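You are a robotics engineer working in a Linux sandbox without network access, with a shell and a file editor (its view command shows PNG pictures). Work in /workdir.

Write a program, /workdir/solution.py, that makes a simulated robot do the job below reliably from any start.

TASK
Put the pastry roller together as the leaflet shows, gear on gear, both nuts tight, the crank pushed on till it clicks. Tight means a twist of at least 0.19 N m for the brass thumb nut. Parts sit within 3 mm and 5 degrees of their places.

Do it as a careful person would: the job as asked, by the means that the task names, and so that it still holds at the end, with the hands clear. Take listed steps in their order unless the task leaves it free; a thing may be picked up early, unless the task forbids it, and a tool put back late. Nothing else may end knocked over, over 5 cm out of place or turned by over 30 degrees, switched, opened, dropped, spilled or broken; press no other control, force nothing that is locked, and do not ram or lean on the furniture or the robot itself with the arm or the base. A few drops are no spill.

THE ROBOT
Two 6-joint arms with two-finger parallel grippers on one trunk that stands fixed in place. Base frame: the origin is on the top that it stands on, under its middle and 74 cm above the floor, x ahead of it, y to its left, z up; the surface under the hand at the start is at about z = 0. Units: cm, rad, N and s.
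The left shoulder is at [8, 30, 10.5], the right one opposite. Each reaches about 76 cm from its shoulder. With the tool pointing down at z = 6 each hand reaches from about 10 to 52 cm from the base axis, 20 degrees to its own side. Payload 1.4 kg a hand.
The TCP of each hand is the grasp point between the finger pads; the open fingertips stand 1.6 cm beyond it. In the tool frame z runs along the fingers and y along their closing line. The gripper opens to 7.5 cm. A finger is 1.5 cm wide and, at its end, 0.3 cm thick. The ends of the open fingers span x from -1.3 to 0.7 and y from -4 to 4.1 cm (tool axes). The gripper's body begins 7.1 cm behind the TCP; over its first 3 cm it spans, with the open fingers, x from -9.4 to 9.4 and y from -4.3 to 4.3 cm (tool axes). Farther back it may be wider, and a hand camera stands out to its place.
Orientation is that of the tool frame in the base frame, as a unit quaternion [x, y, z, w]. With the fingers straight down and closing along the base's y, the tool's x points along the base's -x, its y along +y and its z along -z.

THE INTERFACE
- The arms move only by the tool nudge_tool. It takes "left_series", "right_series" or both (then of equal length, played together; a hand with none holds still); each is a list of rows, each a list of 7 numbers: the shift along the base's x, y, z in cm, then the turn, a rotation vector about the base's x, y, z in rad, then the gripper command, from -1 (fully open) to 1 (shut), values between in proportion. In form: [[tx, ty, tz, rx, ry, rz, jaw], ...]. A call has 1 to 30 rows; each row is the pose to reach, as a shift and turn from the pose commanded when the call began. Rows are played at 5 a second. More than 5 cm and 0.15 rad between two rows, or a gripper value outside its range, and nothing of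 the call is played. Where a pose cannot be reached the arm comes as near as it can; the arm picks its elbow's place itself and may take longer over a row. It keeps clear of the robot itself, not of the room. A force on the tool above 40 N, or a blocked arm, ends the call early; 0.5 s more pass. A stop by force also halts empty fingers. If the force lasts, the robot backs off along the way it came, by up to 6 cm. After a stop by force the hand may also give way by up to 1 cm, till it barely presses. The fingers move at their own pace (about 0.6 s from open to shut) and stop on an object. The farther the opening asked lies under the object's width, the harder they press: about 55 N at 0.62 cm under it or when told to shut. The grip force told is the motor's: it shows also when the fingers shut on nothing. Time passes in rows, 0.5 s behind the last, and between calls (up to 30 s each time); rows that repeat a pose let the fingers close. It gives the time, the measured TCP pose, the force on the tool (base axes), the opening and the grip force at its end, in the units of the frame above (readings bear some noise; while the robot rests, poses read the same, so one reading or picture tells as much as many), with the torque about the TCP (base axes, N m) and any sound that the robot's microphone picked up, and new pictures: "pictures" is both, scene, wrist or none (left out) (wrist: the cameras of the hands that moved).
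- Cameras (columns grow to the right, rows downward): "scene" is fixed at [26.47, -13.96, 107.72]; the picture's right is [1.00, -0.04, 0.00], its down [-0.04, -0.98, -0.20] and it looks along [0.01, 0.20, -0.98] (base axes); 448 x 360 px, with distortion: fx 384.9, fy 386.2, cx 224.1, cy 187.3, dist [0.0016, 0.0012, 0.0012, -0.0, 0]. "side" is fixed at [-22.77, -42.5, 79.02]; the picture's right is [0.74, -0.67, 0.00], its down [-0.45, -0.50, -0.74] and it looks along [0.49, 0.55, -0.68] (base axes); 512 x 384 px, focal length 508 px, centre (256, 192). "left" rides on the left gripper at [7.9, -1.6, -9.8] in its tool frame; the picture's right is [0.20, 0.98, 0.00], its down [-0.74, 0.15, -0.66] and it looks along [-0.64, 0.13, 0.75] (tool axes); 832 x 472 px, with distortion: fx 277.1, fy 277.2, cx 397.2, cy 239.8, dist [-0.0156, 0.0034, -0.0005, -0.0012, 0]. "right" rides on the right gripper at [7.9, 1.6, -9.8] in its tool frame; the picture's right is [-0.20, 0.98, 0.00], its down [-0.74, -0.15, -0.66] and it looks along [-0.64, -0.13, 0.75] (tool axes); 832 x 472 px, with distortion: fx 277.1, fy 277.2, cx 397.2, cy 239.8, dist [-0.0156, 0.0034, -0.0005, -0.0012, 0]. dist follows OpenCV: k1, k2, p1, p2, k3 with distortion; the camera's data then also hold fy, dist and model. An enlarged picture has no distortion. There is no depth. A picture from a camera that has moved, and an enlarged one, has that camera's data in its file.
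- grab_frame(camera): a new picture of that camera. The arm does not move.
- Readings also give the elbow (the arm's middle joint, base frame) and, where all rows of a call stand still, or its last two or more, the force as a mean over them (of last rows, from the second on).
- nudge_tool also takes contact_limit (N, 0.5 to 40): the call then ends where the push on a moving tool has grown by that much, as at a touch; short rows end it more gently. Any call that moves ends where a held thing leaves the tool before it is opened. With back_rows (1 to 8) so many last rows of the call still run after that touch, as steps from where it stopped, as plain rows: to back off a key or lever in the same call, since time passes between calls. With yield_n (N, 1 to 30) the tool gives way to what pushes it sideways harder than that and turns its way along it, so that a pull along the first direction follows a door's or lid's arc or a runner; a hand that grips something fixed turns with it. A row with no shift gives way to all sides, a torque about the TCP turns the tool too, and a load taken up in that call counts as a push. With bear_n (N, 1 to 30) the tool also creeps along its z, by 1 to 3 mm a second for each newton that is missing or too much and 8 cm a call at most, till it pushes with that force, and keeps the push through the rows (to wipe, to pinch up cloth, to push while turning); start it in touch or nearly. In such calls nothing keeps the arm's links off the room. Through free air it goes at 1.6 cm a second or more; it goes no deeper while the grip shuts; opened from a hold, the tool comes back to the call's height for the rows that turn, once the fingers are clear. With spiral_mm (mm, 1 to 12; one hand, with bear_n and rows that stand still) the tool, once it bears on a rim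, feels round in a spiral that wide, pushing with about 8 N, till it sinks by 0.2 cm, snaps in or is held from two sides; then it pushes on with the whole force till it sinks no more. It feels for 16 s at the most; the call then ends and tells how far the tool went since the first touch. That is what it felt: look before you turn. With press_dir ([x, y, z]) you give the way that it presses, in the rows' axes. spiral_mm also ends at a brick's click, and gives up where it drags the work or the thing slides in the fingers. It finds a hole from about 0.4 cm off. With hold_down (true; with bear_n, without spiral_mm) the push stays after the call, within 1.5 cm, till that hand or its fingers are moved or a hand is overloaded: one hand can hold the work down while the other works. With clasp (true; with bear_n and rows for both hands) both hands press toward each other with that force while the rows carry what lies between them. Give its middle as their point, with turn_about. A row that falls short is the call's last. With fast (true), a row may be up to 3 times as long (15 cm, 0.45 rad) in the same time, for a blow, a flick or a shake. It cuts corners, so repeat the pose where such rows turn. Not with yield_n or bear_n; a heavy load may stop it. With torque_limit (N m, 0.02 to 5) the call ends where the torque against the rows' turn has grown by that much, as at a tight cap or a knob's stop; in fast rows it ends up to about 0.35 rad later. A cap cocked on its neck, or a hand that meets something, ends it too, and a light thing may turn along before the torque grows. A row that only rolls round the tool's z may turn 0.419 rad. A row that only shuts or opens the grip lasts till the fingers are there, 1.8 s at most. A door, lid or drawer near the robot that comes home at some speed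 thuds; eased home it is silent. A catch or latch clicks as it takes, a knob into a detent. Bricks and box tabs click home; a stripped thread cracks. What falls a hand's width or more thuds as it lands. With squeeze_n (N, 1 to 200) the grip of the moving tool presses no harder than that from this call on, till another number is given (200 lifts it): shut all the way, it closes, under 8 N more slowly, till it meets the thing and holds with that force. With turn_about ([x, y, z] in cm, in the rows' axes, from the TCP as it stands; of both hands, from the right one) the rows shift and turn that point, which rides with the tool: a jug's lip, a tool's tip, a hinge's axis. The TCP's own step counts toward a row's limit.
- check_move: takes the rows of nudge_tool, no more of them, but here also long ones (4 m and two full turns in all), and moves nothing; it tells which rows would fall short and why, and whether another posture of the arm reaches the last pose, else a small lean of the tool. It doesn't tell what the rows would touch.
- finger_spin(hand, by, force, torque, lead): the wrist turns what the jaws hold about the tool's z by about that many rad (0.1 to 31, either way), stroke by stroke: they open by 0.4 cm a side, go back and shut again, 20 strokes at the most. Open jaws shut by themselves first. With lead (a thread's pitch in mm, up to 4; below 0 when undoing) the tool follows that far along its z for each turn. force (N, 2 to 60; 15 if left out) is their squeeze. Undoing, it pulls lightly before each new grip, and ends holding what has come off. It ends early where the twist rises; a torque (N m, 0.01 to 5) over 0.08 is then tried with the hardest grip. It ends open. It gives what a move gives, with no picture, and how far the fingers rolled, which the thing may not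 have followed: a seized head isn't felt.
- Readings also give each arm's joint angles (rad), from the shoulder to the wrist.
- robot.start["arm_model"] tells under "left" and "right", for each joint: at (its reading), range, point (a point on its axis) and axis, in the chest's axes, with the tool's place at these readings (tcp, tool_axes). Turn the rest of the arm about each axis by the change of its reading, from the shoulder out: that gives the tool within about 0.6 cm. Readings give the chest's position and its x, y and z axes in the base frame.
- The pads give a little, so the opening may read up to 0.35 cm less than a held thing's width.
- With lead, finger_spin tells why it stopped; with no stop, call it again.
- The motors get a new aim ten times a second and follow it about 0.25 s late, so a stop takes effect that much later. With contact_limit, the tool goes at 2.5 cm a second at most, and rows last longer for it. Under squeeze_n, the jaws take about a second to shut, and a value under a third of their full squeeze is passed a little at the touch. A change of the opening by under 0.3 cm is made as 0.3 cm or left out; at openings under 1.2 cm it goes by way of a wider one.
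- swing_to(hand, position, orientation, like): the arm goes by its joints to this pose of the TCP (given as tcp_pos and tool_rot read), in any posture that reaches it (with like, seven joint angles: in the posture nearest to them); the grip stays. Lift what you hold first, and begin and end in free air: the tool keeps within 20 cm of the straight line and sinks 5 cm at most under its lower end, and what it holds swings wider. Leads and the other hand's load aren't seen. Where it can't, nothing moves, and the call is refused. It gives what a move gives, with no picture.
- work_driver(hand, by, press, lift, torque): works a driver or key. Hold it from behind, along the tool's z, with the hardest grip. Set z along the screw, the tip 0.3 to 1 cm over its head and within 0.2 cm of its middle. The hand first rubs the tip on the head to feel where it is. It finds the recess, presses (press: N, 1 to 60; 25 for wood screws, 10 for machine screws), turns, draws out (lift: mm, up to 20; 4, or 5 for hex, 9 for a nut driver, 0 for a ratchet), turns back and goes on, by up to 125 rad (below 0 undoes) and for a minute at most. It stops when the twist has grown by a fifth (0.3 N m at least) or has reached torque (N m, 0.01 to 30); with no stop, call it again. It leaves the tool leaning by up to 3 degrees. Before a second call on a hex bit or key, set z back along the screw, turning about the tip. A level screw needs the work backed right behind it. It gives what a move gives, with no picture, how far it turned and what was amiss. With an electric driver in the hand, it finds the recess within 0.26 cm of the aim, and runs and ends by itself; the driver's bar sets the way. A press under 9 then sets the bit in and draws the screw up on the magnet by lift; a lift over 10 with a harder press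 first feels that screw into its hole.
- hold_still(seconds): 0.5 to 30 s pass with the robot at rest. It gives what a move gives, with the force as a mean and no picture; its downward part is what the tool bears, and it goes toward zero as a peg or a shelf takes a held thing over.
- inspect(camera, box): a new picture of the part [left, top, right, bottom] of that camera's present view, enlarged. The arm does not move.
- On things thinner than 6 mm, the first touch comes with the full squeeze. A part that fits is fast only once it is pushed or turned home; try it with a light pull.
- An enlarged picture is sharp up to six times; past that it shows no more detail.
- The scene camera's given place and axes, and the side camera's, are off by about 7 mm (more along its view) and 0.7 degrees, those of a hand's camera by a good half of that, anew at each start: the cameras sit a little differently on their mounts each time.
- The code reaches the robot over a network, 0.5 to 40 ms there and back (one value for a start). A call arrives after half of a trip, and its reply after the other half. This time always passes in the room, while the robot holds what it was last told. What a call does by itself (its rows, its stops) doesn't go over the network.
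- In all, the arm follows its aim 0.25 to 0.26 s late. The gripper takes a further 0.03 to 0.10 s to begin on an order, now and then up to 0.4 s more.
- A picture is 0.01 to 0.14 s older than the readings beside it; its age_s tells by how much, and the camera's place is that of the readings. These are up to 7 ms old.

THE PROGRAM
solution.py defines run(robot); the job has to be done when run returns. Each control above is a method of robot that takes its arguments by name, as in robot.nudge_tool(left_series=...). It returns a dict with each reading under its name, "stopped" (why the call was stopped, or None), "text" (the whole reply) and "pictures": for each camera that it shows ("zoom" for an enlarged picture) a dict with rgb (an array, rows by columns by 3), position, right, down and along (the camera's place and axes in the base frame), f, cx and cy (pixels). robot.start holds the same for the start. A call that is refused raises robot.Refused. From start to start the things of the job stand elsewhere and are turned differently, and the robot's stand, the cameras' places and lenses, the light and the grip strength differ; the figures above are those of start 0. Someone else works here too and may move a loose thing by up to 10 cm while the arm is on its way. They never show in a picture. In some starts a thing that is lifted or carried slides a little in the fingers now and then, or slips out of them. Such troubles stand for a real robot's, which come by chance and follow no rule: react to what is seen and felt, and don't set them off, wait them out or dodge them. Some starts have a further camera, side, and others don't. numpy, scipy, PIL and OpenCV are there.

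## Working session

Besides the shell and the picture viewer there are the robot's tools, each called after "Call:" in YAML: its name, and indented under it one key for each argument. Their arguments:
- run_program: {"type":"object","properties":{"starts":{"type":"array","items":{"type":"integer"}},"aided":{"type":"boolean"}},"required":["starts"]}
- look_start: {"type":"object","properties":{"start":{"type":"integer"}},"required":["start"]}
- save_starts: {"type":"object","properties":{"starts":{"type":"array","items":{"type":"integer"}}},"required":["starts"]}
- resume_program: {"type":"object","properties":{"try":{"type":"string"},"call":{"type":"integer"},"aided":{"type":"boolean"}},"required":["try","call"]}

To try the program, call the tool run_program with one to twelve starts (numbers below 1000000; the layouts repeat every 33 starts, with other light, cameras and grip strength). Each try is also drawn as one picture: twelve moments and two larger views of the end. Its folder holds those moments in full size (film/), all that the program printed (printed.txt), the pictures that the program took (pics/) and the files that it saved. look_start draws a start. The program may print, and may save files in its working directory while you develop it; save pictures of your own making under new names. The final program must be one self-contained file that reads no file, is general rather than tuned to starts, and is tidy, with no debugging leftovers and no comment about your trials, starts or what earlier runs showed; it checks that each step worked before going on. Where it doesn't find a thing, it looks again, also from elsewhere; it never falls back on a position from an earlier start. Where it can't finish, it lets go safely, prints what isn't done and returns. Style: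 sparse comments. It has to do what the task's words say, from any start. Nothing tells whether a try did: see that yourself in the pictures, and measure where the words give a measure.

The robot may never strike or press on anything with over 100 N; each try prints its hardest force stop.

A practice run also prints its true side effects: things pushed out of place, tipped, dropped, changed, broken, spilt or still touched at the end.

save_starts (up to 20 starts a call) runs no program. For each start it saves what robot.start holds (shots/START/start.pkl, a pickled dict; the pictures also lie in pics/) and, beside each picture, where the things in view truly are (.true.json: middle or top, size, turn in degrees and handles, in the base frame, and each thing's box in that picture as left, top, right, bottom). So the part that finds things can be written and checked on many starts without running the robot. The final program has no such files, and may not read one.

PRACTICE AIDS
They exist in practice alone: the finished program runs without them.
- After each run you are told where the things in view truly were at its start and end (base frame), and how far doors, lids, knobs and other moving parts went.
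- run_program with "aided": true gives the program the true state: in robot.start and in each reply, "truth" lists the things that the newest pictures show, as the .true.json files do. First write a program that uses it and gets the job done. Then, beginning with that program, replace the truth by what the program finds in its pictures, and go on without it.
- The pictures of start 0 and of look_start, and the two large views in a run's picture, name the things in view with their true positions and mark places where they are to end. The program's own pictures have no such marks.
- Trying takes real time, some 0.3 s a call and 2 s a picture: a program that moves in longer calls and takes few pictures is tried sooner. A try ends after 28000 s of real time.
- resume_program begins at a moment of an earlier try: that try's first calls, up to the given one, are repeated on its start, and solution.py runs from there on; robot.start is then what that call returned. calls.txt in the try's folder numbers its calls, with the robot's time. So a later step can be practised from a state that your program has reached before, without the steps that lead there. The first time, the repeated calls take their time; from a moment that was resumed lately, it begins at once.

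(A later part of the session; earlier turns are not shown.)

```bash
cd /workdir; cat src/4_vision.py; cat src/5_arm.py
```

```text
# ------------------------------------------------------------------ vision

LIKELY = 0.85  # the least score of a thing that is there
COLOURS = {
    'green': lambda r, g, b: (g - r - 0.12) / 0.12,
    'red': lambda r, g, b: (r - g - 0.3) / 0.15,
    'brass': lambda r, g, b: np.maximum((g - b - 0.26) / 0.15, np.minimum((g - 5.3) / 0.15, 0.7)),
    'wood': lambda r, g, b: (r - b - 0.22) / 0.12,
    'black': lambda r, g, b: (4.65 - np.maximum(r, g)) / 0.25,
    'grey': lambda r, g, b: np.minimum((0.11 + b - (r + g) / 2) / 0.13, (0.22 - np.abs(r - g)) / 0.1) * (g > 4.3),
    'steel': lambda r, g, b: np.minimum((0.24 - np.abs(r - b)) / 0.1, (0.22 - np.abs(r - g)) / 0.1),
}


class Picture:
    """An undistorted picture with its camera. hand and blockers: (model, pose) pairs that hide things."""

    def __init__(self, data, camera=None, hand=(), white=(1, 1, 1)):
        self.rgb = (data['rgb'] * (np.mean(white) / np.array(white))).astype(np.float32)
        self.f = np.array([data['f'], data.get('fy', data['f'])])
        self.c = np.array([data['cx'], data['cy']])
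        if data.get('dist') is not None:
            K = np.array([[self.f[0], 0, self.c[0] - 0.5], [0, self.f[1], self.c[1] - 0.5], Z])
            maps = cv2.initUndistortRectifyMap(K, np.array(data['dist'], float), None, K,
                                               self.rgb.shape[1::-1], cv2.CV_32FC1)
            self.rgb = cv2.remap(self.rgb, *maps, cv2.INTER_CUBIC, borderMode=cv2.BORDER_REPLICATE).clip(0)
        if camera is None:
            u, _, v = np.linalg.svd(np.array([data['right'], data['down'], data['along']]).T)
            camera = pose(u @ v, data['position'])
        self.camera, self.hand, self.blockers, self.explained = camera, list(hand), [], []
        self.size = np.array(self.rgb.shape[1::-1])
        self.cache = {}

    def project(self, points):
        """Pixels of points given in the camera's frame."""
        return self.f * points[..., :2] / np.maximum(points[..., 2:], 1) + self.c

    def inside(self, pixels, border=3):
        return np.all((pixels > border) & (pixels < self.size - border), -1)

    def scale(self, point):
        """Pixels per cm at a point."""
        return self.f[0] / max(4, apply(inv(self.camera), point[None])[0, 2])

    def layer(self, kind, level):
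        """A map of the picture, shrunk by 2 ** level."""
        if (kind, level) not in self.cache:
            if kind == 'rgb':
                size = np.round(self.size / 2 ** level).astype(int)
                image = cv2.GaussianBlur(cv2.resize(self.rgb, size, interpolation=cv2.INTER_AREA), (0, 0), 0.7)
            elif kind == 'edges':
                image = np.log(self.layer('rgb', level) + 25)
                slope = cv2.Sobel(image, -1, 1, 0) / 4 + 1j * cv2.Sobel(image, -1, 0, 1) / 4
                doubled = np.sum(slope ** 2, -1)
                doubled /= np.abs(doubled) + 0.08 ** 2
                image = cv2.GaussianBlur(np.dstack([doubled.real, doubled.imag]).astype(np.float32), (0, 0), 0.9)
            elif kind == 'open':
                image = np.ones(self.layer('rgb', level).shape[:2], np.float32)
                for model, T in self.hand + self.explained:
                    for corners in model.corners[:1 if model is PALM else None]:
                        local = apply(inv(self.camera) @ T, corners)
                        if local[:, 2].min() > 1:
                            pixels = (self.project(local) / 2 ** level).astype(np.int32)
                            cv2.fillConvexPoly(image, cv2.convexHull(pixels), 0)
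                image = cv2.erode(image, np.ones((5, 5) if self.explained else (3, 3)))
            else:
                image = COLOURS[kind](*np.moveaxis(np.log(self.layer('rgb', level) + 10), -1, 0)).clip(0, 1)
            self.cache[kind, level] = image
        return self.cache[kind, level]

    def explain(self, things):
        """Keeps what the picture shows of these things from counting as a sign of others."""
        self.explained = [(thing.model, thing.pose) for thing in things]
        self.cache.pop(('open', 1), None)

    def sample(self, kind, level, pixels):
        image = self.layer(kind, level)
        at = (pixels * (np.array(image.shape[1::-1]) / self.size) - 0.5).astype(np.float32)
        values = [cv2.remap(image, some[None], None, cv2.INTER_LINEAR, borderMode=cv2.BORDER_REPLICATE)[0]
                  for some in batches(at.reshape(-1, 2), 30000)]
        return np.concatenate(values).reshape(pixels.shape[:-1] + image.shape[2:])

    def hidden(self, points):
        """Whether a blocker stands before points of the base frame."""
        hidden, eye = np.zeros(len(points), bool), self.camera[:3, 3]
        for model, T in self.hand + self.blockers:
            own = apply(inv(T), np.vstack([eye, points]))
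            rays = own[1:] - own[0]
            along = np.clip(rays @ (model.centre - own[0]) / np.sum(rays ** 2, 1), 0, 1)
            near = ~hidden & (norm(own[0] + along[:, None] * rays - model.centre) < model.radius + 0.2)
            if near.any():
                hidden[near] = model.hides(own[0], own[1:][near], model.halo)
        return hidden

    def visible(self, model, T):
        """The edge points of a model that can be seen, with their tangents, in its own frame."""
        eye = (inv(T) @ self.camera)[:3, 3]
        points, seen = outline(model.edges, eye, model.contour)
        local = apply(inv(self.camera) @ T, points)
        seen &= self.inside(self.project(local)) & (local[:, 2] > 2)
        seen[seen] = ~model.hides(eye, points[seen], -0.02 - model.bevel)
        seen[seen] = ~self.hidden(apply(T, points[seen]))
        return points[seen], model.edges[seen, 3:6]

    def normals(self, M, points, tangents):
        """Pixels and picture normals of edge points; M takes them to the camera's frame."""
        pixels = self.project(apply(M, points))
        along = unit(self.project(apply(M, points + 0.01 * tangents)) - pixels)
        return pixels, np.stack([-along[..., 1], along[..., 0]], -1)

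    def nearest_edges(self, pixels, normals, reach):
        """How far along each normal the likeliest edge lies, in pixels, and how clear it is."""
        level = int(np.clip(np.log2(reach / 3.5), 0, 4))
        step = 2.0 ** level
        offsets = np.arange(-np.ceil(reach / step) - 2, np.ceil(reach / step) + 2.1, 0.5) * step
        sideways = np.array([-1.5, 0, 1.5])[:, None] * step * (normals[:, None, ::-1] * [1, -1])
        profile = self.sample('rgb', level, (pixels[:, None] + offsets[:, None] * normals[:, None])[:, :, None]
                              + sideways[:, None]).mean(2)
        slope = norm(profile[:, 4:] - profile[:, :-4])
        contrast = (slope / (profile[:, 2:-2].mean(-1) + 25))[:, 1:-1]
        before, here, after, offsets = slope[:, :-2], slope[:, 1:-1], slope[:, 2:], offsets[3:-3]
        merit = ((here >= before) & (here > after)) * np.sqrt(contrast.clip(0, 0.5)) * np.exp(-(offsets / reach) ** 2)
        best = np.arange(len(pixels)), merit.argmax(1)
        fine = (before - after)[best] / np.minimum((before - 2 * here + after)[best], -1e-6)
        clear = np.clip((contrast[best] - 0.04) / 0.15, 0, 1) * (merit[best] > 0)
        return offsets[best[1]] + 0.25 * step * fine, clear


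def edge_equations(picture, model, T, reach):
    """Linear equations for a step of the pose that brings its edges onto the picture's."""
    points, tangents = picture.visible(model, T)
    if len(points) < 8:
        return None
    M = inv(picture.camera) @ T
    pixels, normals = picture.normals(M, points, tangents)
    local = apply(M, points)
    scale = picture.f[0] / np.median(local[:, 2])
    reach = max(2.0, reach * scale)
    misses, clear = picture.nearest_edges(pixels, normals, reach)
    pull = np.c_[normals, -np.sum(normals * local[:, :2], 1) / local[:, 2]] * picture.f[0] / local[:, 2:] @ M[:3, :3]
    noise = np.hypot(max(0.35, reach / 8), 0.008 * scale)
    return np.c_[pull, np.cross(points, pull)] / noise, misses / noise, clear * min(1, 40 / len(points))


def fit(pictures, model, T, spread, reach, prior=None):
    """Pulls a model onto the edges of pictures. spread is the covariance about the prior pose.

    Returns the pose, what the pictures told of it (an information matrix) and the share of edges found."""
    prior, belief = T if prior is None else prior, np.linalg.inv(spread)
    finest = 2 / max(p.scale(apply(T, model.centre[None])[0]) for p in pictures)
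    told, found = np.zeros((6, 6)), 0.0
    for reach in np.geomspace(max(reach, finest), finest, 3 + int(2.2 * np.log2(max(1, reach / finest)))):
        rows = [e for e in (edge_equations(p, model, T, reach) for p in pictures) if e]
        if not rows:
            return T, told * 0, 0.0
        J, misses, clear = map(np.concatenate, zip(*rows))
        off, step = twist(inv(prior) @ T), np.zeros(6)
        for width in (6, 4, 3, 2, 2, 2):
            weights = clear / (1 + ((misses - J @ step) / width) ** 2) ** 2
            told = J.T * weights @ J
            step = np.linalg.solve(told + belief, J.T * weights @ misses - belief @ off)
        T = T @ untwist(step)
        found = weights.sum() / sum(min(40, len(r[1])) for r in rows)
    return T, told, found


def best_fit(pictures, model, starts, spread, reach, prior):
    """The pose and the share of edges found, from the start that leads to the most."""
    return max((fit(pictures, model, T, spread, reach, prior)[::2] for T in starts), key=lambda result: result[1])


def spread_of(shifts, turns, centre=(0, 0, 0), axes=AXES):
    """Covariance of a pose from standard deviations along and about given axes through a centre."""
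    A = np.kron(np.eye(2), axes)
    A[:3, 3:] = np.cross(centre, axes.T).T
    return A @ np.diag(np.r_[np.ones(3) * shifts, np.ones(3) * turns] ** 2) @ A.T


def weight_of(told, shifts, turns):
    """Scales a pose's error to units of its noise: that of the fit, and some more."""
    return np.linalg.cholesky(inv(inv(told + 0.1 * np.eye(6)) + spread_of(shifts, turns))).T


def evidence(picture, model, poses, blur, samples=160):
    """For each pose: how well edges and colours agree, and the share of the model that is in view."""
    edges, open_edges = (thinned(a, samples) for a in model.probes[0])
    skin, colours, open_skin = (thinned(a, samples // 2) for a in model.probes[1])
    seen = inv(picture.camera) @ poses
    centres = apply(seen, model.centre[None])[:, 0]
    near = picture.inside(picture.project(centres), -model.radius * picture.f[0] / norm(centres)[:, None])
    near, results = np.flatnonzero(near & (centres[:, 2] > 3)), np.zeros((3, len(poses)))
    if not len(near):
        return results
    level = int(np.clip(np.log2(blur * picture.f[0] / np.median(centres[near, 2])), 0, 4))
    for picks in batches(near, 50000 // samples):
        M = seen[picks]
        eyes = inv(M)[:, :3, 3]
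        direction = ((eyes - model.centre) @ DIRECTIONS.T).argmax(1)
        points, facing = outline(edges, eyes, model.contour)
        facing &= open_edges.T[direction]
        pixels, n = picture.normals(M, points, edges[:, 3:6])
        weights = facing * picture.inside(pixels) * picture.sample('open', 1, pixels)
        field = picture.sample('edges', level, pixels)
        agree = field[..., 0] * (n[..., 0] ** 2 - n[..., 1] ** 2) + field[..., 1] * 2 * n[..., 0] * n[..., 1]
        edge = np.sum(agree * weights, 1) / np.maximum(weights.sum(1), 0.6 * facing.sum(1) + 1)
        in_view = weights.sum(1) / (facing.sum(1) + 1e-6)
        pixels = picture.project(apply(M, skin[:, :3]))
        facing = open_skin.T[direction] & (colours != '')
        weights, shade = facing * picture.inside(pixels) * picture.sample('open', 1, pixels), 0
        for colour in set(colours) - {''}:
            shade = shade + np.sum((picture.sample(colour, level, pixels) * weights)[:, colours == colour], 1)
        results[:, picks] = edge, shade / np.maximum(weights.sum(1), 0.6 * facing.sum(1) + 1), in_view
    return results


def merit(pictures, model, poses, blur, samples=160):
    edge, shade, in_view = np.moveaxis([evidence(p, model, poses, blur, samples) for p in pictures], 1, 0)
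    sharpness = np.array([1 / norm(poses[:, :3, 3] - p.camera[:3, 3]) for p in pictures])
    return np.average(edge + 0.4 * shade, 0, (in_view * sharpness) ** 2 + 1e-12)


def capture(pictures, model, T, spread, blur, tries=600, samples=160):
    """Random search about a pose, narrowing on what looks best."""
    random, mean, belief = np.random.default_rng(0), np.zeros(6), np.linalg.inv(spread)
    for share in (1, 0.8, 0.6, 0.45, 0.35):
        steps = mean + random.normal(size=(tries, 6)) @ np.linalg.cholesky(spread).T
        steps[0] = mean
        merits = merit(pictures, model, T @ untwist(steps), blur * share, samples)
        best = steps[np.argsort(0.002 * np.sum(steps @ belief * steps, 1) - merits)[:tries // 25]]
        mean, spread = best[0], np.cov(best.T) * 0.7 + spread * 0.08
    return T @ untwist(mean)


def grid(xs, ys, step):
    return np.array(list(itertools.product(np.arange(*xs, step), np.arange(*ys, step))))


def beside(things, model, poses):
    """Those poses of a model that leave room for the things."""
    for thing in things:
        near = np.flatnonzero(norm(poses[:, :3, 3] - thing.centre) < thing.model.radius + 2 * model.radius)
        points = apply(inv(poses[near]), thinned(thing.points, 60))
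        inside = np.all((points > model.low + 0.4) & (points < model.high - 0.4), -1)
        poses = np.delete(poses, near[inside.any(1)], 0)
    return poses


def search(pictures, kind, region, most, floor, taken=(), rests=None):
    """The likeliest distinct poses of a kind of thing in a region, best first. floor gives the height of spots."""
    spots, poses = grid(*region, kind.step), []
    for thing in taken:
        spots = spots[~thing.covers(spots, 0)]
    spots = np.c_[spots, np.zeros(len(spots)) + floor(spots)]
    for rest in kind.rests if rests is None else rests:
        anchor = apply(rest, np.array([kind.anchor]))[0]
        shade, seen = 0, 0.2
        for picture in pictures:
            local = apply(inv(picture.camera), spots + anchor * Z)
            pixels = picture.project(local)[:, None]
            weight = (picture.inside(pixels) * picture.sample('open', 1, pixels))[:, 0] * (local[:, 2] > 3)
            shade, seen = shade + weight * picture.sample(kind.colour, 0, pixels)[:, 0], seen + weight
        picks = [i for i in np.argsort(-shade / seen)[:2000] if shade[i] > 0.15 * seen[i]]
        period = kind.period if abs(rest[2, 2]) > 0.9 else 2 * np.pi
        yaws = np.linspace(0, period, int(period * kind.model.radius / kind.step / 1.3) + 1, endpoint=False)
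        poses += [shift(spots[picks]) @ turn(Z, yaw) @ shift(-anchor * [1, 1, 0]) @ rest for yaw in yaws if picks]
    poses, best = beside(taken, kind.model, np.vstack(poses)) if poses else [], []
    if not len(poses):
        return best
< truncated lines 271-307 >
....log1p(matches)

    return max((thing for thing in things if thing.score > LIKELY), key=worth, default=None)


def around(points, margin):
    return np.c_[points.min(0) - margin, points.max(0) + margin][:2]


# -------------------------------------------------------------------- arms

TREMBLE = np.linspace(FRICTION_LAG + [0.007, 0, 0, 0.002, 0.006, 0.006], 0.5 * FRICTION_LAG, 12)
TREMBLE *= np.cos(np.arange(12) * np.pi / 2)[:, None]


@functools.cache
def viewing_postures():
    """Random postures in which the arm's weight holds shoulder and wrist to one side of their backlash."""
    bounds = [-1.4, -1, -1, 0.3, -1.1, -1.95], [1.4, 0.8, 1, 1.45, 1.1, 1.95]
    postures = np.random.default_rng(0).uniform(*bounds, (90000, 6))
    torques = np.vstack([gravity_torque(chain(np.eye(4), q)) for q in batches(postures, 5000)])
    return postures[(torques[:, 1] > 80) & (torques[:, 3] > 0)]


class Arm:
    """One arm. Joint angles are as the motors read them; poses are true ones, by the calibration."""

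    def __init__(self, cell, side):
        self.cell, self.side = cell, side
        self.sign = 1 if side == 'left' else -1
        start = cell.robot.start
        self.base = shift(np.array(start['chest position']).round(1) * [1, 1, 0] + [6, 30 * self.sign, 0])
        self.take(start)
        view = Picture(start['pictures'][side])
        self.lens = view.f, view.c, view.size
        self.given_mount = inv(forward(self.base, self.q)) @ view.camera
        self.white = np.median(view.rgb[-70:, 330:470].reshape(-1, 3), 0)
        self.housing = camera_model(self.given_mount)
        self.sightings, self.finger_sighting = [], None
        self.calibrate(ERROR_MEANS)
        self.postures = viewing_postures()
        self.eyes = np.vstack([forward(self.base, q) @ self.given_mount for q in batches(self.postures, 5000)])
        self.used = []
        self.goal, self.aim = self.q.copy(), self.q.copy()
        self.parked = np.array([self.sign, -0.3, -0.05, 1.35, 0, 0])
        self.lead, self.trim = np.zeros(6), np.zeros(6)
        self.width, self.held, self.grip, self.hold_width = min(self.opening, 7.5), None, None, 0.0

    def calibrate(self, errors):
        self.errors, self.offset = errors, errors[:6]
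        self.stand, self.mount = self.base @ untwist(errors[6:12]), self.given_mount @ untwist(errors[12:])
        self.low, self.high = LOW - np.minimum(self.offset + 0.03, 0), HIGH - np.maximum(self.offset - 0.03, 0)

    def take(self, reply):
        self.reading = {key[len(self.side) + 1:]: value for key, value in reply.items() if key.startswith(self.side)}
        self.q = inverse(self.base, pose(Rotation.from_quat(self.reading['tool_rot']).as_matrix(),
                                         self.reading['tcp_pos']))
        self.opening = self.reading['opening']

    def links(self, q):
        return chain(self.stand, q + self.offset + FLEX * gravity_torque(chain(self.base, q)))

    def pose_at(self, q):
        return self.links(q)[..., 6, :, :]

    def joints_for(self, T):
        q = inverse(self.stand, T) - self.offset
        return q - FLEX * gravity_torque(chain(self.base, q))

    def leeway(self, q):
        """How far the joints are from their nearest limit."""
        return np.minimum(q - self.low, self.high - q).min(-1)

    def nearest(self, T):
        """Joint angles that reach the position of T, leaning the tool as far as the limits demand."""
        for _ in range(8):
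            q = np.clip(self.joints_for(T), self.low + 0.04, self.high - 0.04)
            T = pose(self.pose_at(q)[..., :3, :3], T[..., :3, 3])
        return q

    @property
    def tool(self):
        return self.pose_at(self.q)

    @property
    def camera(self):
        return self.tool @ self.mount

    def hand(self, tools, opening=None):
        opening = self.opening if opening is None else opening
        return [(fingers_model(round(opening * 10) / 10), tools), (PALM, tools), (self.housing, tools)]

    def body(self, q, opening=None, load=True):
        links = self.links(q)
        tools = links[..., 6, :, :]
        parts = self.hand(tools, opening) + [(ARM_LINKS[i], links[..., i, :, :]) for i in (1, 2, 3)]
        return parts + ([(self.held.model, tools @ self.grip)] if self.held and load else [])

    def gaps(self, q, opening=None, ignore=(), load=True, most=2.0, planning=False):
        """For each posture, the least gap to the things, the table and the robot itself."""
        body, other = self.body(q, opening, load), self.cell.other(self)
        rest = other.body(other.parked if planning else other.q) + [(ARM_LINKS[0], other.stand)]
        folded = [(model, inv(body[3][1]) @ tools) for model, tools in body[:3]]
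        own, spare = [(ARM_LINKS[0], self.stand), (TRUNK, np.eye(4))], 1.5 * self.cell.caution
        return np.minimum.reduce([
            clearance(body, self.cell.things(ignore), most),
            clearance(body[1:3], [], most + 0.7) - 0.7,
            clearance(body, rest, most + 3, floor=False) - 3,
            clearance(body[:3], own, most + 2, floor=False) - 0.5 - spare,
            clearance(folded, [(ARM_LINKS[1], np.eye(4))], most + 1.5, floor=False) - spare])

    # Moving

    def yielding(self, q, point, force, torque=(0, 0, 0)):
        """How far the aims must lie beyond the joints to exert a force at a point, and a torque."""
        J = jacobian(self.links(q), point)
        return np.einsum('...wj,...w->...j', J, np.concatenate(np.broadcast_arrays(force, torque), -1)) / STIFFNESS

    def play(self, path, extra=0.0, lead=True, settle=False, **options):
        """Plays joint angles as rows, aiming ahead for friction and weight. Returns the last reply.

        With settle it ends in a dying tremble, which centres the joints in their friction and backlash."""
        path, aims = np.atleast_2d(path), []
        for q in path:
            self.lead = np.clip(self.lead + 3 * (q - self.goal), -FRICTION_LAG, FRICTION_LAG) * lead
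            self.goal = q
            aims.append(q + self.lead + self.trim)
        if settle:
            path, aims = np.vstack([path, self.goal + 0 * TREMBLE]), np.vstack([aims, self.goal + self.trim + TREMBLE])
            self.lead = np.zeros(6)
        aims = aims + np.zeros_like(path) + extra
        if self.held:
            centres = apply(self.pose_at(path) @ self.grip, self.held.model.centre[None])[:, 0]
            aims += self.yielding(path, centres, self.held.kind.weight * Z)
        aims = np.clip(aims, LOW + 0.02, HIGH - 0.02)
        steps = np.diff(forward(self.base, np.vstack([self.aim, aims])), axis=0)
        sizes = np.maximum(norm(steps[:, :3, 3]) / 4.5, norm(steps[:, :3, :3].reshape(-1, 9)) / 0.18)
        parts = (sizes / (3 if options.get('fast') else 1)).astype(int) + 1
        aims = np.vstack([np.linspace(a, b, n + 1)[1:] for a, b, n in zip(np.vstack([self.aim, aims]), aims, parts)])
        while len(aims):
            now, poses = forward(self.base, self.aim), forward(self.base, aims[:30])
            turns = rotvec(poses[:, :3, :3] @ now[:3, :3].T)
            n = np.argmax(np.r_[norm(turns), 9] > 2.8)
            rows = np.c_[poses[:, :3, 3] - now[:3, 3], turns, np.full(len(poses), 1 - self.width / 3.75)][:n]
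            reply = self.cell.call('nudge_tool', **{self.side + '_series': rows.tolist()}, **options)
            short = re.search(r'out of reach.*?row (\d+)', reply['text'])
            self.aim, aims = aims[int(short[1] if short else n) - 1], aims[n:]
            if reply['stopped']:
                self.forget_aim()
            elif short:
                reply['stopped'], self.goal = 'out of reach', self.q.copy()
            if self.held and self.opening < self.hold_width - 0.6:
                self.held.lost = True
                raise Failed(f'the {self.release().kind.name} slipped from the fingers')
            if reply['stopped']:
                break
        return reply

    def release(self):
        part, self.held = self.held, None
        part.pose = self.tool @ self.grip
        return part

    def forget_aim(self):
        """For when the commanded pose is the measured one."""
        self.goal, self.aim, self.lead = self.q.copy(), self.q.copy(), np.zeros(6)

    def paced(self, corners, step):
        """Rows along joint-space corners, about step cm apart, starting and ending gently."""
        fine = np.vstack([np.linspace(a, b, 12)[:-1] for a, b in zip(corners, corners[1:])] + [corners[-1]])
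        moves = np.diff(forward(self.base, fine), axis=0)
        lengths = np.maximum(norm(moves[:, :3, 3]), 24 * norm(moves[:, :3, :3].reshape(-1, 9)))
        way = np.r_[0, np.cumsum(np.maximum(lengths, 25 * np.abs(np.diff(fine, axis=0)).max(1)) + 1e-6)]
        n = int(way[-1] / step + 1.9)
        pace = np.minimum(np.minimum(np.arange(1, n + 1), np.arange(n, 0, -1)), 2.5)
        return np.array([np.interp(np.cumsum(pace) / pace.sum() * way[-1], way, joint) for joint in fine.T]).T

    def line(self, T, step=1.0, **options):
        """Moves the tool straight to a pose."""
        corners = self.nearest(between(self.pose_at(self.goal), T, np.linspace(0, 1, 7)[1:]))
        return self.play(np.vstack([self.paced(np.vstack([self.goal, corners]), step), corners[-1]]), **options)

    def raised(self, q, height):
        T = self.pose_at(q)
        T[..., 2, 3] = np.maximum(T[..., 2, 3], height)
        return self.nearest(T)

    def way_to(self, q):
        """The corners of a way to joint angles that keeps clear of everything."""
        ends, opening = np.array([self.goal, q]), max(self.opening, self.width)
        tools, room = self.pose_at(ends), self.gaps(ends, opening)
        if room[1] < -0.1:
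            raise Failed(f'something is in the way of the {self.side} hand')

        def allowed(postures):
            places = self.pose_at(postures)[:, :3, 3]
            away = norm(places[:, None] - tools[:, :3, 3])
            high = places[:, 2] >= np.minimum((tools[:, 2, 3] - 1 + 0.3 * away).min(1), 11)
            needed = np.minimum((room - 0.15 + widening * away).min(1), 1.8)
            return high & (self.gaps(postures, opening) >= needed)

        random, above = np.random.default_rng(0), self.raised(np.repeat(ends, 3, 0), [12, 21, 29] * 2)
        for count, lowest, widening in ((14, 27, 0.2), (40, 12, 0.1), (120, 12, 0.03)):
            others = ends[0] + random.uniform(-0.2, 1.2, (count, 1)) * (ends[1] - ends[0])
            others = self.raised(others + random.normal(0, 0.3, (count, 6)), random.uniform(lowest, 28, count))
            near = self.nearest(shift(random.normal(6 * Z, 4, (count // 5, 1, 3))) @ tools).reshape(-1, 6)
            nodes = np.vstack([above, others, near])
            nodes = np.vstack([ends, nodes[allowed(nodes)]])
            way = shortest_way(nodes, lambda i, j: allowed(self.paced(nodes[[i, j]], 1.5)).all())
            if way is not None:
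                return way
        raise Failed('there is no free way')

    def travel(self, q, settle=False):
        rows = self.paced(self.way_to(q), 2.6 if self.held else 3.6)
        reply = self.play(np.vstack([rows, q]), settle=settle)
        if norm((self.tool - self.pose_at(q))[:3, 3]) > 2:
            raise Failed(f'the {self.side} arm did not get through: {reply["stopped"] or "it is held back"}')

    def reach(self, T, tolerance=0.05):
        """Comes to rest at a pose close by, trimming the aim by what it misses."""
        for gain in (0.8, 0.5, 0.4):
            self.line(T, settle=True)
            self.learn(gain)
            if norm(self.miss() * [1, 1, 0.5]) < tolerance:
                break

    def learn(self, gain):
        say('    learn', self.miss(), (self.goal - self.q) * 1000, self.trim * 1000)
        self.trim = np.clip(self.trim + gain * (self.goal - self.q), -0.04, 0.04)

    def miss(self):
        """From where the fingertips should be to where they are."""
        return np.subtract(*apply(self.pose_at(np.array([self.q, self.goal])), 1.6 * Z[None])[:, 0])

    def park(self):
        if norm(self.parked - self.goal) > 0.1:
            self.travel(self.parked)

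    def jaws(self, width, **options):
        self.width = float(np.clip(width, 0, 7.5))
        return self.play([self.goal] * 3, **options)

    # Seeing

    def look(self, points=None, margin=0.0):
        """A picture of the hand's camera; with points, enlarged on them with a margin in cm."""
        if points is None:
            data = self.cell.call('grab_frame', camera=self.side)['pictures'][self.side]
        else:
            f, c, size = self.lens
            local = apply(inv(self.camera), np.atleast_2d(points))
            depth = np.maximum(local[:, 2:], 3)
            low = (f * (local[:, :2] - margin) / depth + c).min(0).clip(0, size - 40)
            high = (f * (local[:, :2] + margin) / depth + c).max(0).clip(low + 30, size)
            box = [int(edge) for edge in (*low, *high)]
            data = self.cell.call('inspect', camera=self.side, box=box)['pictures']['zoom']
        picture = Picture(data, self.camera, self.hand(self.tool)[:2], self.white)
        picture.arm, picture.q = self, self.q
        return picture

    def update(self, picture):
        """Places one of its pictures anew, by the present calibration."""
        tool = self.pose_at(picture.q)
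        picture.camera, picture.hand = tool @ self.mount, [(model, tool) for model, _ in picture.hand]

    def face(self, points, near, far, variety=0.0):
        """Goes where the camera, near to far away, sees points well; variety favours postures not used before."""
        rays = points.mean(0) - self.eyes[:, :3, 3]
        aimed = (np.sum(self.eyes[:, :3, 2] * unit(rays), 1) > 0.8) & (self.leeway(self.postures) > 0.03)
        picks = np.flatnonzero(aimed & (norm(rays) > near) & (norm(rays) < far) & (unit(rays)[:, 2] < -0.45))
        q, cameras = self.postures[picks], self.eyes[picks]
        local = apply(inv(cameras), points)
        u, v = np.moveaxis(local[..., :2] / np.maximum(local[..., 2:], 0.1), -1, 0)
        beside_fingers = np.abs(u) > 0.25 + 0.7 * v + self.width / 12 * (v > -0.25)
        free = (np.abs(u) < 1.2) & (v > -0.7) & (v < 0.4) & (beside_fingers | (v < -0.25))
        sight = np.mean(free * (cameras[:, None, 2, 3] - points[:, 2]) * near / norm(local) ** 2, 1) * free.mean(1)
        novelty = norm(q[:, None] - self.postures[self.used])
        novelty += norm(cameras[:, None, :3, 3] - self.eyes[self.used, :3, 3]) / 12
        score = sight + variety * novelty.min(1, initial=4) * (sight > 0.2) - 0.02 * norm(q - self.goal)
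        score -= 0.3 * (variety > 0) * (norm(cameras[:, :3, 3] - self.camera[:3, 3]) < 13)
        order = np.argsort(-score)[:400]
        order = order[self.gaps(q[order], most=2.5) >= 2.5] if len(order) else order
        if not len(order):
            raise Failed(f'no view for the {self.side} camera')
        self.used.append(picks[order[0]])
        self.travel(q[order[0]], settle=True)
```

```bash
cd /workdir; cat tmp/c11.py; echo ------; cat tmp/off2.py; echo ------; cat tmp/dev_base.py; echo -----; cat tmp/p1.py; echo ----; cat tmp/sub.py; cat tmp/final.py
```

```text
exec(open('/workdir/tmp/t12.py').read().split("if __name__")[0]);exec(open('/workdir/tmp/lay2.py').read())
D={**pickle.load(open('tmp/k0.pkl','rb')),**pickle.load(open('tmp/k1.pkl','rb'))}
LINES=[]
def say(*a):
    if a[0]=='rollers': LINES.append(a[1].round(2))
for run in [r for r in sorted(D) if r[:3] in sys.argv[2:] or r in sys.argv[2:]][int(sys.argv[1])::2]:
    d=D[run];st=laststate(run)[0];c=state(st);n=int(st.split('_')[-1][:-4]);s=int(run.split('start')[1])
    if None in [f and 1 for f in d['fing'].values()]: 
        for a in c.arms: d['fing'][a.side]=d['fing'][a.side] or (inv(a.mount),weight_of(np.eye(6)*1e4,.04,.3*DEG))
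    for a in c.arms:
        f=d['fing'][a.side];a.finger_sighting=(f[0]@shift(-.12,0,0),f[1])
        a.sightings=[(o[2],o[3],weight_of(o[4],.04,.12*DEG)) for o in d['obs'] if o[0]==a.side and o[1]=='frame'][:7]
    c.calibrate();c.calibrate();c.parts,c.trays=[],[]
    files=[f for f in sorted(glob.glob(f'runs/{run}/shots/*.pkl')) if int(f[-8:-4])<=n]
    first=int(re.search(r'\[(\d+) \S+ \S+\] tray',open(f'runs/{run}/log.txt').read())[1])
    k=sum(int(f[-8:-4])<=first for f in files)-2
    P=[shot(f,c) for f in files];over=[p for p in P if p.size[0]==832 and p.f[0]<300][:6];rest=P[k:];T=things(s%33)+sum([tl(p.s) for p in P],[]);del P
    def view(region,count,near=30):
        g=[p for p in rest if p.inside(p.project(apply(inv(p.camera),np.r_[region.mean(1),0][None])),60)[0]][:count]
        for p in g: rest.remove(p)
        LINES.append('V');c.last=g or c.last;return g
    c.view=view;LINES.clear()
    try: c.find_parts(over)
    except Failed as e: print(e)
    for p in c.last: p.cache={};p.arm=None;p.hand=[];p.explained=[]
    pickle.dump(([p.__dict__ for p in c.last],[(p.kind.name,p.pose) for p in c.parts+c.trays],[x for x in T if x['name']=='feed table'][0]),open(f'tmp/wide_{run}.pkl','wb'))
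    it=iter([c.last,[],[]]);c.view=lambda *a:next(it);c.tell_rollers_apart()
    e=[min(norm(np.array(x['centre'])-p.centre) for x in T if x['name']==TN[p.kind.name]) for p in c.parts]
    print(run,LINES[-1],' '.join('%s%.2f%s'%(p.kind.name[:2],p.score,'(%.1f)'%x if x>.45 else '') for p,x in zip(c.parts,e)),flush=True)
------
exec(open('/workdir/tmp/lib.py').read())
class Fake: start = pickle.load(open('/workdir/shots/0/start.pkl', 'rb'))
def state(path):
    st = pickle.load(open(path, 'rb'))
    c = Cell(Fake); c.fixtures = [TRUNK, FAR_SIDE]
    def th(d):
        t = Thing(KINDS[d['kind']], d['pose']); t.__dict__.update({k: v for k, v in d.items() if k != 'kind'}); return t
    c.frame, c.trays, c.parts = th(st['frame']), [th(d) for d in st['trays']], [th(d) for d in st['parts']]
    for a, d in zip(c.arms, st['arms']):
        a.__dict__.update(d); a.calibrate(a.errors); a.held = None if d['held'] is None else c.parts[d['held']]
        a.housing = camera_model(a.given_mount)
    c.join(c.parts[0], c.parts[0].seat); c.pegs = [(PEGS, T) for T in st.get('pegs', [])]
    return c
def shot(path, c=None):
    s = pickle.load(open(path, 'rb')); d = dict(s['data']); d['rgb'] = cv2.imdecode(d['rgb'], -1)
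    p = Picture(d, s['camera'], [(fingers_model(round(s['opening'], 1)), s['tool']), (PALM, s['tool'])], s['white']); p.s = s; p.q = s['q']
    if c: p.arm = c.arms[s['side'] == 'right']; p.arm.update(p)
    return p
def laststate(run): return sorted(glob.glob(f'/workdir/runs/{run}/state_*.pkl'), key=lambda f: int(f.split('_')[-1][:-4]))
------


# ---- development only
import pickle, time, os, traceback
np.set_printoptions(precision=2, suppress=True, linewidth=200)
NAMES={'brass bearing':'bearing','spacer block':'spacer','pressure block':'pressure block','long-axle roller':'long roller','short-axle roller':'short roller','feed table':'feed table','cheek cap':'cap','crank':'crank','brass thumb nut':'nut','dough roller frame':'frame'}
LOG = {'calls': 0, 'time': 0.0, 'pics': [], 'truth': None}
_call, _look = Cell.call, Arm.look
def call(self, name, **kw):
    r = _call(self, name, **kw); LOG['calls'] += 1; before = LOG['time']; LOG['time'] = r.get('time', LOG['time'])
    if name == 'nudge_tool':
        n = len(kw.get('left_series') or kw.get('right_series'))
        extra = [l for l in r['text'].split('\n') if l.strip() and not l.startswith(('left_', 'right_', 'time:', 'chest', 'truth'))]
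        extra = [l for l in extra if 'joints allow' not in l]; keys = {k: r[k] for k in r if not k.startswith(('left', 'right', 'chest')) and k not in ('stopped', 'text', 'time', 'truth', 'pictures')}
        if LOG['time'] - before < n * .2 + .35 or extra or keys: say('  note', n, round(LOG['time'] - before, 2), extra, keys)
    for k, p in (r.get('pictures') or {}).items(): LOG['last'] = p
    if r.get('truth'): LOG['truth'] = r['truth']
    if r.get('stopped') or 'ound' in str(r.get('text'))and 'sound' in str(r.get('text')).lower(): say('  !', name, r.get('stopped'), [l for l in r['text'].split('\n') if 'sound' in l.lower()])
    return r
def look(self, *a, **k):
    p = _look(self, *a, **k); n = len(LOG['pics']); LOG['pics'].append(n); p.number = LOG['calls']
    os.makedirs('shots', exist_ok=True)
    d = dict(LOG['last']); d['rgb'] = cv2.imencode('.png', np.asarray(d['rgb'], np.uint8))[1]
    pickle.dump(dict(data=d, side=self.side, q=self.q, opening=self.opening, camera=self.camera, tool=self.tool, white=self.white, truth=LOG['last'] and LOG['truth'],
        held=self.held and (self.held.kind.name, self.grip), things=[(t.kind.name, t.pose) for t in [self.cell.frame] + self.cell.parts if t and t is not self.held]), open('shots/%04d.pkl' % LOG['calls'], 'wb'))
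    return p
Cell.call, Arm.look = call, look
T0 = time.time()
def say(*a):
    with open('log.txt', 'a') as f: print('[%d %.0fs %.0f]' % (LOG['calls'], LOG['time'], time.time() - T0), *a, file=f)
_print = print
def print(*a, **k):
    _print(*a, **k)
    if 'file' not in k: say('PRINT', *a)
def save(c, name=''):
    th = lambda t: {**{k: v for k, v in t.__dict__.items() if k not in ('kind', 'model')}, 'kind': t.kind.name}
    keep = 'errors goal aim lead trim width grip hold_width white given_mount used lens base'.split()
    st = dict(frame=th(c.frame), trays=[th(t) for t in c.trays], parts=[th(t) for t in c.parts], calls=LOG['calls'], pegs=[T for _, T in c.pegs],
              arms=[{**{k: getattr(a, k) for k in keep}, 'q': a.q, 'opening': a.opening, 'held': a.held and c.parts.index(a.held)} for a in c.arms])
    pickle.dump(st, open('state_%d.pkl' % LOG['calls'], 'wb')); say('saved', name)
def restore(robot, path):
    st = pickle.load(open(path, 'rb')); now = robot.start
    class Fake: start = pickle.load(open('/workdir/shots/0/start.pkl', 'rb'))
    c = Cell(Fake); c.robot = robot; c.fixtures = [TRUNK, FAR_SIDE]; LOG['calls'] = st['calls']
    def th(d):
        t = Thing(KINDS[d['kind']], d['pose']); t.__dict__.update({k: v for k, v in d.items() if k != 'kind'}); return t
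    c.frame, c.trays, c.parts = th(st['frame']), [th(d) for d in st['trays']], [th(d) for d in st['parts']]
    for a, d in zip(c.arms, st['arms']):
        a.__dict__.update(d); a.calibrate(a.errors); a.held = None if d['held'] is None else c.parts[d['held']]
        a.housing = camera_model(a.given_mount); a.finger_sighting = True
    c.join(c.parts[0], c.parts[0].seat); c.pegs = [(PEGS, T) for T in st.get('pegs', [])]
    return c

def truth(c, *names):
    t = c.call('grab_frame', camera='scene').get('truth') or []
    t = t if isinstance(t, list) else t['things']
    F = [x for x in t if 'frame' in x['name']]
    if F:
        F = flat(*F[0]['centre'][:2], F[0]['yaw'] * DEG)
        print('   TRUE', '; '.join(f"{x['name'][-9:]} {apply(inv(F), np.array([x['centre']]))[0].round(1)} {x.get('foot_top_z')} t{x.get('tilt')}" for x in t if x['name'] in NAMES and np.all(np.abs(apply(inv(F), np.array([x['centre']]))[0][:2]) < (20, 8)) and 'frame' not in x['name']))
-----
exec(open('/workdir/tmp/off2.py').read())
def say(*a): pass
for a in sys.argv[1:]:
    r,s,n,k=a.split(':');c=state('/workdir/runs/%03d_start%s/state_%s.pkl'%(int(r),s,n));seat=SEATS[int(k)]
    print(a,[x.offset.round(2) for x in c.arms])
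    parts=[p for p in c.parts if p.kind is seat.kind and p.seat is None]
    for p in parts: p.lost=False
    part=parts[0];G=part.kind.grips;print(part.centre,heading(part.pose)/DEG)
    se=seat_ease(c,part,seat,G).max(0).reshape(2,-1)
    for i,arm in enumerate(c.arms):
        T=c.grounded(part)@G;q=arm.joints_for(T);q2=arm.joints_for(shift(0,0,4)@T)
        print(arm.side,'seat',se[i].round(1))
        if arm.leeway(q).max()<0: continue
        print(' lee',np.minimum(arm.leeway(q),arm.leeway(q2)).round(2));print(' gap',arm.gaps(q,part.kind.width+1.5,[part],False,.7,True).round(2));print(' gap.8',arm.gaps(q,part.kind.width+.8,[part],False,.7,True).round(2))
----
def sub(f,*pairs):
    s=open(f).read()
    for a,b in zip(pairs[::2],pairs[1::2]):
        assert a in s,(f,a); s=s.replace(a,b)
    open(f,'w').write(s)
def cut(f,a,b,new):
    s=open(f).read();i=s.index(a);j=s.index(b,i) if b else len(s);open(f,'w').write(s[:i]+new+s[j:])
import glob,re
s=''.join(open(f).read() for f in sorted(glob.glob('/workdir/src/*.py')))
s=re.sub(r'(?m)^ *(0 and )?say\(.*\n','',s)
assert 'say(' not in s
open('/workdir/solution.py','w').write(s)
for i,l in enumerate(s.split('\n')):
    if len(l)>120: print(i+1,len(l),l.strip()[:130])
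print(s.count('\n'),'lines')
```

```bash
cd /workdir; sed -n 268,313p src/4_vision.py; cat src/3_shapes.py | sed -n 95,225p; ls runs/033_start105/shots | head -40; cat runs/033_start105/log.txt | grep -v learn | tail -30; cat tmp/lay2.py
```

```text
    poses, best = beside(taken, kind.model, np.vstack(poses)) if poses else [], []
    if not len(poses):
        return best
    for samples, blur, keep in ((60, 0.9, 1500), (160, 0.6, 300)):
        poses = poses[np.argsort(-merit(pictures, kind.model, poses, blur * kind.step, samples))[:keep]]
    for T in poses:
        if len(best) < most and all(kind.apart(T, other) > 2.5 * kind.step for other in best):
            best.append(T)
    return best


def lying(T, shifts, yaw, height=0.25, tilt=0.7 * DEG):
    """The covariance of a thing that lies on a level top."""
    return spread_of((shifts, shifts, height), (tilt, tilt, yaw), axes=T[:3, :3].T)


def locate(pictures, kind, region, most, floor, taken=(), rests=None, blur=0.3, tilt=0.3 * DEG):
    """Things of a kind in a region, each with a score, best first."""
    things = []
    for picture in pictures:
        picture.explain([thing for thing in taken if thing.model.radius < 15])
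    for start in search(pictures, kind, region, most, floor, taken, rests):
        uneven = np.ptp(floor(apply(start, kind.model.points))) / kind.model.radius / 2
        spread = lying(start, kind.step, 1.5 * kind.step / kind.model.radius, 0.15, tilt + min(uneven, 2 * DEG))
        T = capture(pictures, kind.model, start, spread, 2 * blur, 200)
        T, _, found = fit(pictures, kind.model, T, spread, blur)
        score = found + merit(pictures, kind.model, T[None], blur, 300)[0]
        if len(beside(taken, kind.model, T[None])):
            things.append(Thing(kind, T, score - 0.3 * max(0, abs(T[2, 3] - start[2, 3]) - 0.5)))
    return sorted(things, key=lambda thing: -thing.score)


def likeliest(pictures, things):
    """The likely thing that accounts for the most edges in the pictures, or None."""
    def worth(thing):
        model, matches = thing.model, 0
        for picture in pictures:
            T, _, found = fit([picture], model, thing.pose, spread_of(0.15, 1.5 * DEG, model.centre), 0.15)
            matches += found * len(picture.visible(model, T)[0])
        return thing.score + 2 * np.log1p(matches)

    return max((thing for thing in things if thing.score > LIKELY), key=worth, default=None)


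def around(points, margin):
    return np.c_[points.min(0) - margin, points.max(0) + margin][:2]
def turns(axis, degrees):
    return turn(axis, np.array(degrees) * DEG)


def grips(yaws, spot, leans=range(-30, 31, 10)):
    """Tool poses from above. spot: where the fingertips pinch, toward the camera and up."""
    return np.array([turn(Z, yaw * DEG) @ shift(-spot[0], 0, spot[1]) @ turn(Y, np.pi + lean * DEG) @ shift(0, 0, -1)
                     for yaw in yaws for lean in leans])


def pinches(point, axis, width, shallow=0.0):
    """Tool poses all round a closing axis through a point, each with the width between the fingers."""
    angles = np.add.outer(range(0, 360, 90), (-38, -20, 0, 20, 38)).ravel()
    first = pose(np.array([np.cross(axis, spokes(axis, 1)[0]), axis, spokes(axis, 1)[0]]).T, point)
    tools = first @ turns(Y, angles) @ turns(Z, (0, 180))[:, None] @ shift(0, 0, -1 - shallow)
    return [(tool, width) for tool in np.vstack(tools)]


def resting(model, poses):
    """The poses, each raised or lowered till the model stands on z = 0."""
    return shift(-apply(poses, np.vstack(model.corners))[..., 2].min(-1)[..., None] * Z) @ poses


class Kind:
    """A sort of thing. anchor: a point of a telling colour; period: of its turn about z; rests: how it lies."""

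    def __init__(self, name, model, colour, anchor, step, period, rests=(0,)):
        self.name, self.model, self.colour, self.anchor, self.step = name, model, colour, anchor, step
        self.period, self.rests, self.falls = period, resting(model, turns(X, rests)), []

    def handled(self, width, grips, twins, weight=0.3):
        """width: between the fingers; twins: turns that leave it as good in its seat."""
        self.width, self.grips, self.twins, self.weight = width, grips, twins, weight
        return self

    def tipping(self, about_x, about_y, *pinches):
        """How else it can lie after a fall, and how it can be taken then."""
        self.falls = [resting(self.model, turn(axis, angle * DEG))
                      for axis, angles in ((X, about_x), (Y, about_y)) for angle in angles]
        self.pinches, self.spans = map(np.array, zip(*itertools.chain(*pinches)))
        return self

    def apart(self, A, B):
        """About how far the surface moves from one pose to the other, symmetry aside."""
        M = inv(A) @ B
        swing = abs((heading(M) + self.period / 2) % self.period - self.period / 2) if self.period else 0
        return norm(apply(M, self.model.centre[None])[0] - self.model.centre) + self.model.radius * (
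            swing + norm(M[:3, 2] - Z))


class Thing:
    def __init__(self, kind, T, score=0.0):
        self.kind, self.model, self.pose, self.score = kind, kind.model, T, score
        self.seat, self.lost = None, False

    @property
    def centre(self):
        return apply(self.pose, self.model.centre[None])[0]

    @property
    def points(self):
        return apply(self.pose, self.model.points)

    @property
    def tipped(self):
        return len(self.kind.falls) > 0 and self.pose[2, 2] < 0.9

    def covers(self, spots, margin=0.3):
        """Whether spots lie within its footprint."""
        sides = ConvexHull(self.points[:, :2]).equations
        return (spots[..., :2] @ sides[:, :2].T + sides[:, 2]).max(-1) < margin


def block_kind(name, model, colour, anchor, spot, middle, shallow, falls=(90, 180)):
    holds = grips((90, 270), spot, range(-30, 41, 10))
    return Kind(name, model, colour, anchor, 0.4, np.pi).handled(2.7, holds, HALF_TURNS).tipping(
        falls, (90,), pinches(middle * Z, X, 2.7, shallow), pinches(middle * Z, Y, 3.4, shallow))


def roller_kind(name, model):
    holds = np.vstack([grips((0, 180), (ahead, -0.4), range(-20, 21, 10)) for ahead in (0, 2.8)])
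    return Kind(name, model, 'black', (-10.6, 0, 0.8), 0.5, 2 * np.pi).handled(
        3.6, holds, turns(X, range(-30, 31, 10)), 3)


HALF_TURNS = turns(Z, (0, 180))
KINDS = {kind.name: kind for kind in (
    Kind('frame', FRAME, 'green', (0, 0, 1.2), 1.2, 2 * np.pi),
    Kind('narrow tray', tray_model(15, 11), 'steel', (0, 0, 0.4), 1.5, np.pi),
    Kind('wide tray', tray_model(15, 14), 'steel', (0, 0, 0.4), 1.5, np.pi),
    block_kind('bearing', BEARING, 'brass', (0, 0.9, 1.4), (0.63, 1.1), 0.9, 0.3),
    block_kind('spacer', SPACER, 'black', (0, 0, 2.5), (0.2, 2.3), 1.6, 0),
    block_kind('pressure block', PRESSURE, 'red', (0, 0, 1.1), (0.1, 1.25), 0.72, 0.5, (90,)),
    roller_kind('long roller', LONG_ROLLER),
    roller_kind('short roller', SHORT_ROLLER),
    Kind('feed table', FEED_TABLE, 'grey', (0, 0, 7.3), 0.8, np.pi)
    .handled(4.2, np.vstack([grips((0, 180), (ahead, 6.3)) for ahead in (0, 2.5)]), HALF_TURNS, 1)
    .tipping((91.5, 180), (), *[pinches((0, y, 7), Z, 1.0) for y in (-0.8, 0.8)],
             *[pinches((x, 0, 1.5), X, 0.4) for x in (-5, 5)]),
    Kind('cap', CAP, 'green', (0, 0, 0.9), 0.4, np.pi)
    .handled(1.8, grips((90, 270), (0.1, 0.95)), HALF_TURNS)
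    .tipping((), (90,), pinches(0.55 * Z, Y, 7.0, 0.65), pinches(0.55 * Z, X, 1.8, 0.65)),
    Kind('nut', NUT, 'brass', (0.7, 0, 1.3), 0.3, 0)
    .handled(2.56, grips(range(0, 360, 30), (0, 0.9), [-14]), turns(Z, range(0, 360, 15)))
    .tipping((40, 90, 180), (), *[pinches(1.05 * Z, axis, 2.56, 0.55) for axis in rot(np.outer((0, 1, 2), Z)) @ X]),
    Kind('crank', CRANK, 'green', (1.2, 0, 0.5), 0.4, 2 * np.pi, (0, 180))
    .handled(2.2, np.vstack(shift(4.7, 4.4, 0) @ turns(X, (0, 180))[:, None] @ grips((0, 180), (0, 0))),
             turns(X, range(0, 360, 15))))}


class Seat:
    """A part's place in the frame's axes. It enters depth cm out, and the fingers fit in as far as release cm out."""

    def __init__(self, name, place, depth, release=0.0, out=Z):
        self.kind, self.pose, self.depth, self.release = KINDS[name], shift(place), depth, release
        self.out, self.wait = out, 3.4 if self.kind.width == 2.7 else 1.5


def pair(name, y, z, entry, release=0.0):
    return [Seat(name, (side * CHEEK, y, z), entry - z, release) for side in (-1, 1)]


SEATS = [Seat('feed table', (0, -4, 1.2), 1.03),
         *pair('bearing', SLOT, 5.9, POST_TOP, 1.8),
         Seat('long roller', (0, SLOT, 7.07), POST_TOP + 0.5 - 7.07),
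         *pair('spacer', SLOT, 7.7, POST_TOP),
         Seat('short roller', (0, SLOT, 10.9), POST_TOP + 0.5 - 10.9),
         *pair('pressure block', SLOT, 11.5, POST_TOP, 0.8),
         *pair('cap', SLOT, 12.94, STUD_TOP),
         *pair('nut', STUD, 14.04, STUD_TOP, 0.55),
         Seat('crank', (10.7, SLOT, 7.07), 1.6, out=X)]
0006.pkl
0008.pkl
0011.pkl
0013.pkl
0016.pkl
0018.pkl
0021.pkl
0023.pkl
0027.pkl
0029.pkl
0033.pkl
0036.pkl
0040.pkl
0043.pkl
0046.pkl
0049.pkl
0051.pkl
0054.pkl
0059.pkl
0063.pkl
0065.pkl
0067.pkl
0069.pkl
0071.pkl
0074.pkl
0076.pkl
0079.pkl
0082.pkl
0084.pkl
0087.pkl
[67 233s 354] found bearing [(array([ 21.91, -30.69,   1.13]), array([-0.,  0.,  1.]), 0.67)]
[67 233s 356] found nut [(array([ 19.85, -30.22,   0.89]), array([-0., -0.,  1.]), 0.78)]
[67 233s 358] found nut [(array([ 19.85, -30.22,   0.89]), array([-0., -0.,  1.]), 0.78)]
[71 254s 381] found cap [(array([ 41.35, -16.63,   1.  ]), array([ 0., -0.,  1.]), 0.61)]
[71 254s 384] found cap [(array([ 41.35, -16.63,   1.  ]), array([ 0., -0.,  1.]), 0.61)]
[71 254s 384] found pressure block []
[71 254s 384] found pressure block []
[71 254s 388] found spacer [(array([53.32, -2.42,  1.86]), array([-0.,  0.,  1.]), 0.69)]
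[71 254s 393] found spacer [(array([53.32, -2.42,  1.86]), array([-0.,  0.,  1.]), 0.69)]
[71 254s 396] found bearing [(array([ 16.44, -30.15,   0.8 ]), array([-0., -0.,  1.]), 0.79)]
[71 254s 398] found bearing [(array([ 16.44, -30.15,   0.8 ]), array([-0., -0.,  1.]), 0.79)]
[71 254s 399] found nut [(array([ 16.44, -29.16,   0.8 ]), array([-0.,  0.,  1.]), 0.83)]
[71 254s 401] found nut [(array([ 16.44, -29.16,   0.8 ]), array([-0.,  0.,  1.]), 0.83)]
[76 282s 427] found cap [(array([ 41.19, -17.12,   0.93]), array([-0.,  0.,  1.]), 0.56)]
[76 282s 428] found cap [(array([ 41.19, -17.12,   0.93]), array([-0.,  0.,  1.]), 0.56)]
[76 282s 428] found pressure block []
[76 282s 428] found pressure block []
[76 282s 430] found spacer [(array([ 10.27, -35.48,   1.9 ]), array([0., 0., 1.]), 0.65)]
[76 282s 433] found spacer [(array([ 10.27, -35.48,   1.9 ]), array([0., 0., 1.]), 0.65)]
[76 282s 434] found bearing [(array([ 16.8 , -30.3 ,   0.93]), array([-0.,  0.,  1.]), 0.93)]
[76 282s 435] found bearing [(array([ 13.65, -35.72,   0.79]), array([0., 0., 1.]), 0.79)]
[76 282s 436] found nut [(array([ 21.97, -35.58,   0.79]), array([-0.,  0.,  1.]), 0.98)]
[76 282s 438] found nut [(array([ 21.97, -35.58,   0.79]), array([-0.,  0.,  1.]), 0.98)]
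[82 309s 464] found cap [(array([53.21, 17.11,  0.88]), array([0., 0., 1.]), 0.64)]
[82 309s 468] found cap [(array([53.21, 17.11,  0.88]), array([0., 0., 1.]), 0.64)]
[82 309s 468] found pressure block []
[82 309s 468] found pressure block []
[82 309s 472] found spacer [(array([  8.91, -38.55,   2.05]), array([ 0., -0.,  1.]), 0.68)]
[82 309s 476] found spacer [(array([  8.91, -38.55,   2.05]), array([ 0., -0.,  1.]), 0.68)]
[82 309s 480] found bearing [(array([ 16.67, -43.14,   0.8 ]), array([ 0., -0.,  1.]), 0.65)]
exec(open('/workdir/tmp/lay.py').read())
def things(s):
    t=sum([json.load(open(f))['things'] for f in glob.glob(f'/workdir/shots/{s}/pics/*.true.json')],[]);o=[]
    for x in t:
        if not any(y['name']==x['name'] and y['centre']==x['centre'] for y in o): o.append(x)
    return o
NM={'brass bearing':('bearing',0),'spacer block':('spacer',0),'pressure block':('pressure block',0),'long-axle roller':('long roller',90),'short-axle roller':('short roller',90),'feed table':('feed table',0),'cheek cap':('cap',0),'crank':('crank',-90),'brass thumb nut':('nut',0)}
def mk(x):
    n,o=NM[x['name']];k=KINDS[n];T=flat(0,0,(x['yaw']+o)*DEG,.4)@k.rests[0]
    T[:2,3]=np.array(x['centre'][:2])-T[:2,:3]@k.model.centre;return Thing(k,T)
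def fill(c,s):
    d,dy=layout(c,s);c.parts=[mk(x) for x in things(s) if x['name'] in NM];miss=[]
    for x in things(0):
        if x['name'] in NM:
            p=mk(x);two=p.kind.name in TRAYS['narrow tray']
            if two: p.pose=c.trays[1].pose@inv(flat(34.5,37,0))@p.pose if abs(wrap(heading(c.trays[1].pose)))<1 else c.trays[1].pose@inv(flat(34.5,37,np.pi))@p.pose
            else: p.pose=shift(0,dy,0)@p.pose
            same=[q for q in c.parts if q.kind is p.kind]
            if len(same)<1+two and not any(norm(q.centre-p.centre)<2.5 for q in same): c.parts.append(p);miss.append(p.kind.name[:4])
    return miss

def randerr(a):
    e=ERROR_MEANS+ERROR_SIZES*np.random.normal(size=18)*.8;a.calibrate(e)
    e[6:9]-=(a.pose_at(inverse(np.eye(4),HOME))-a.base@HOME)[:3,3];return e
```

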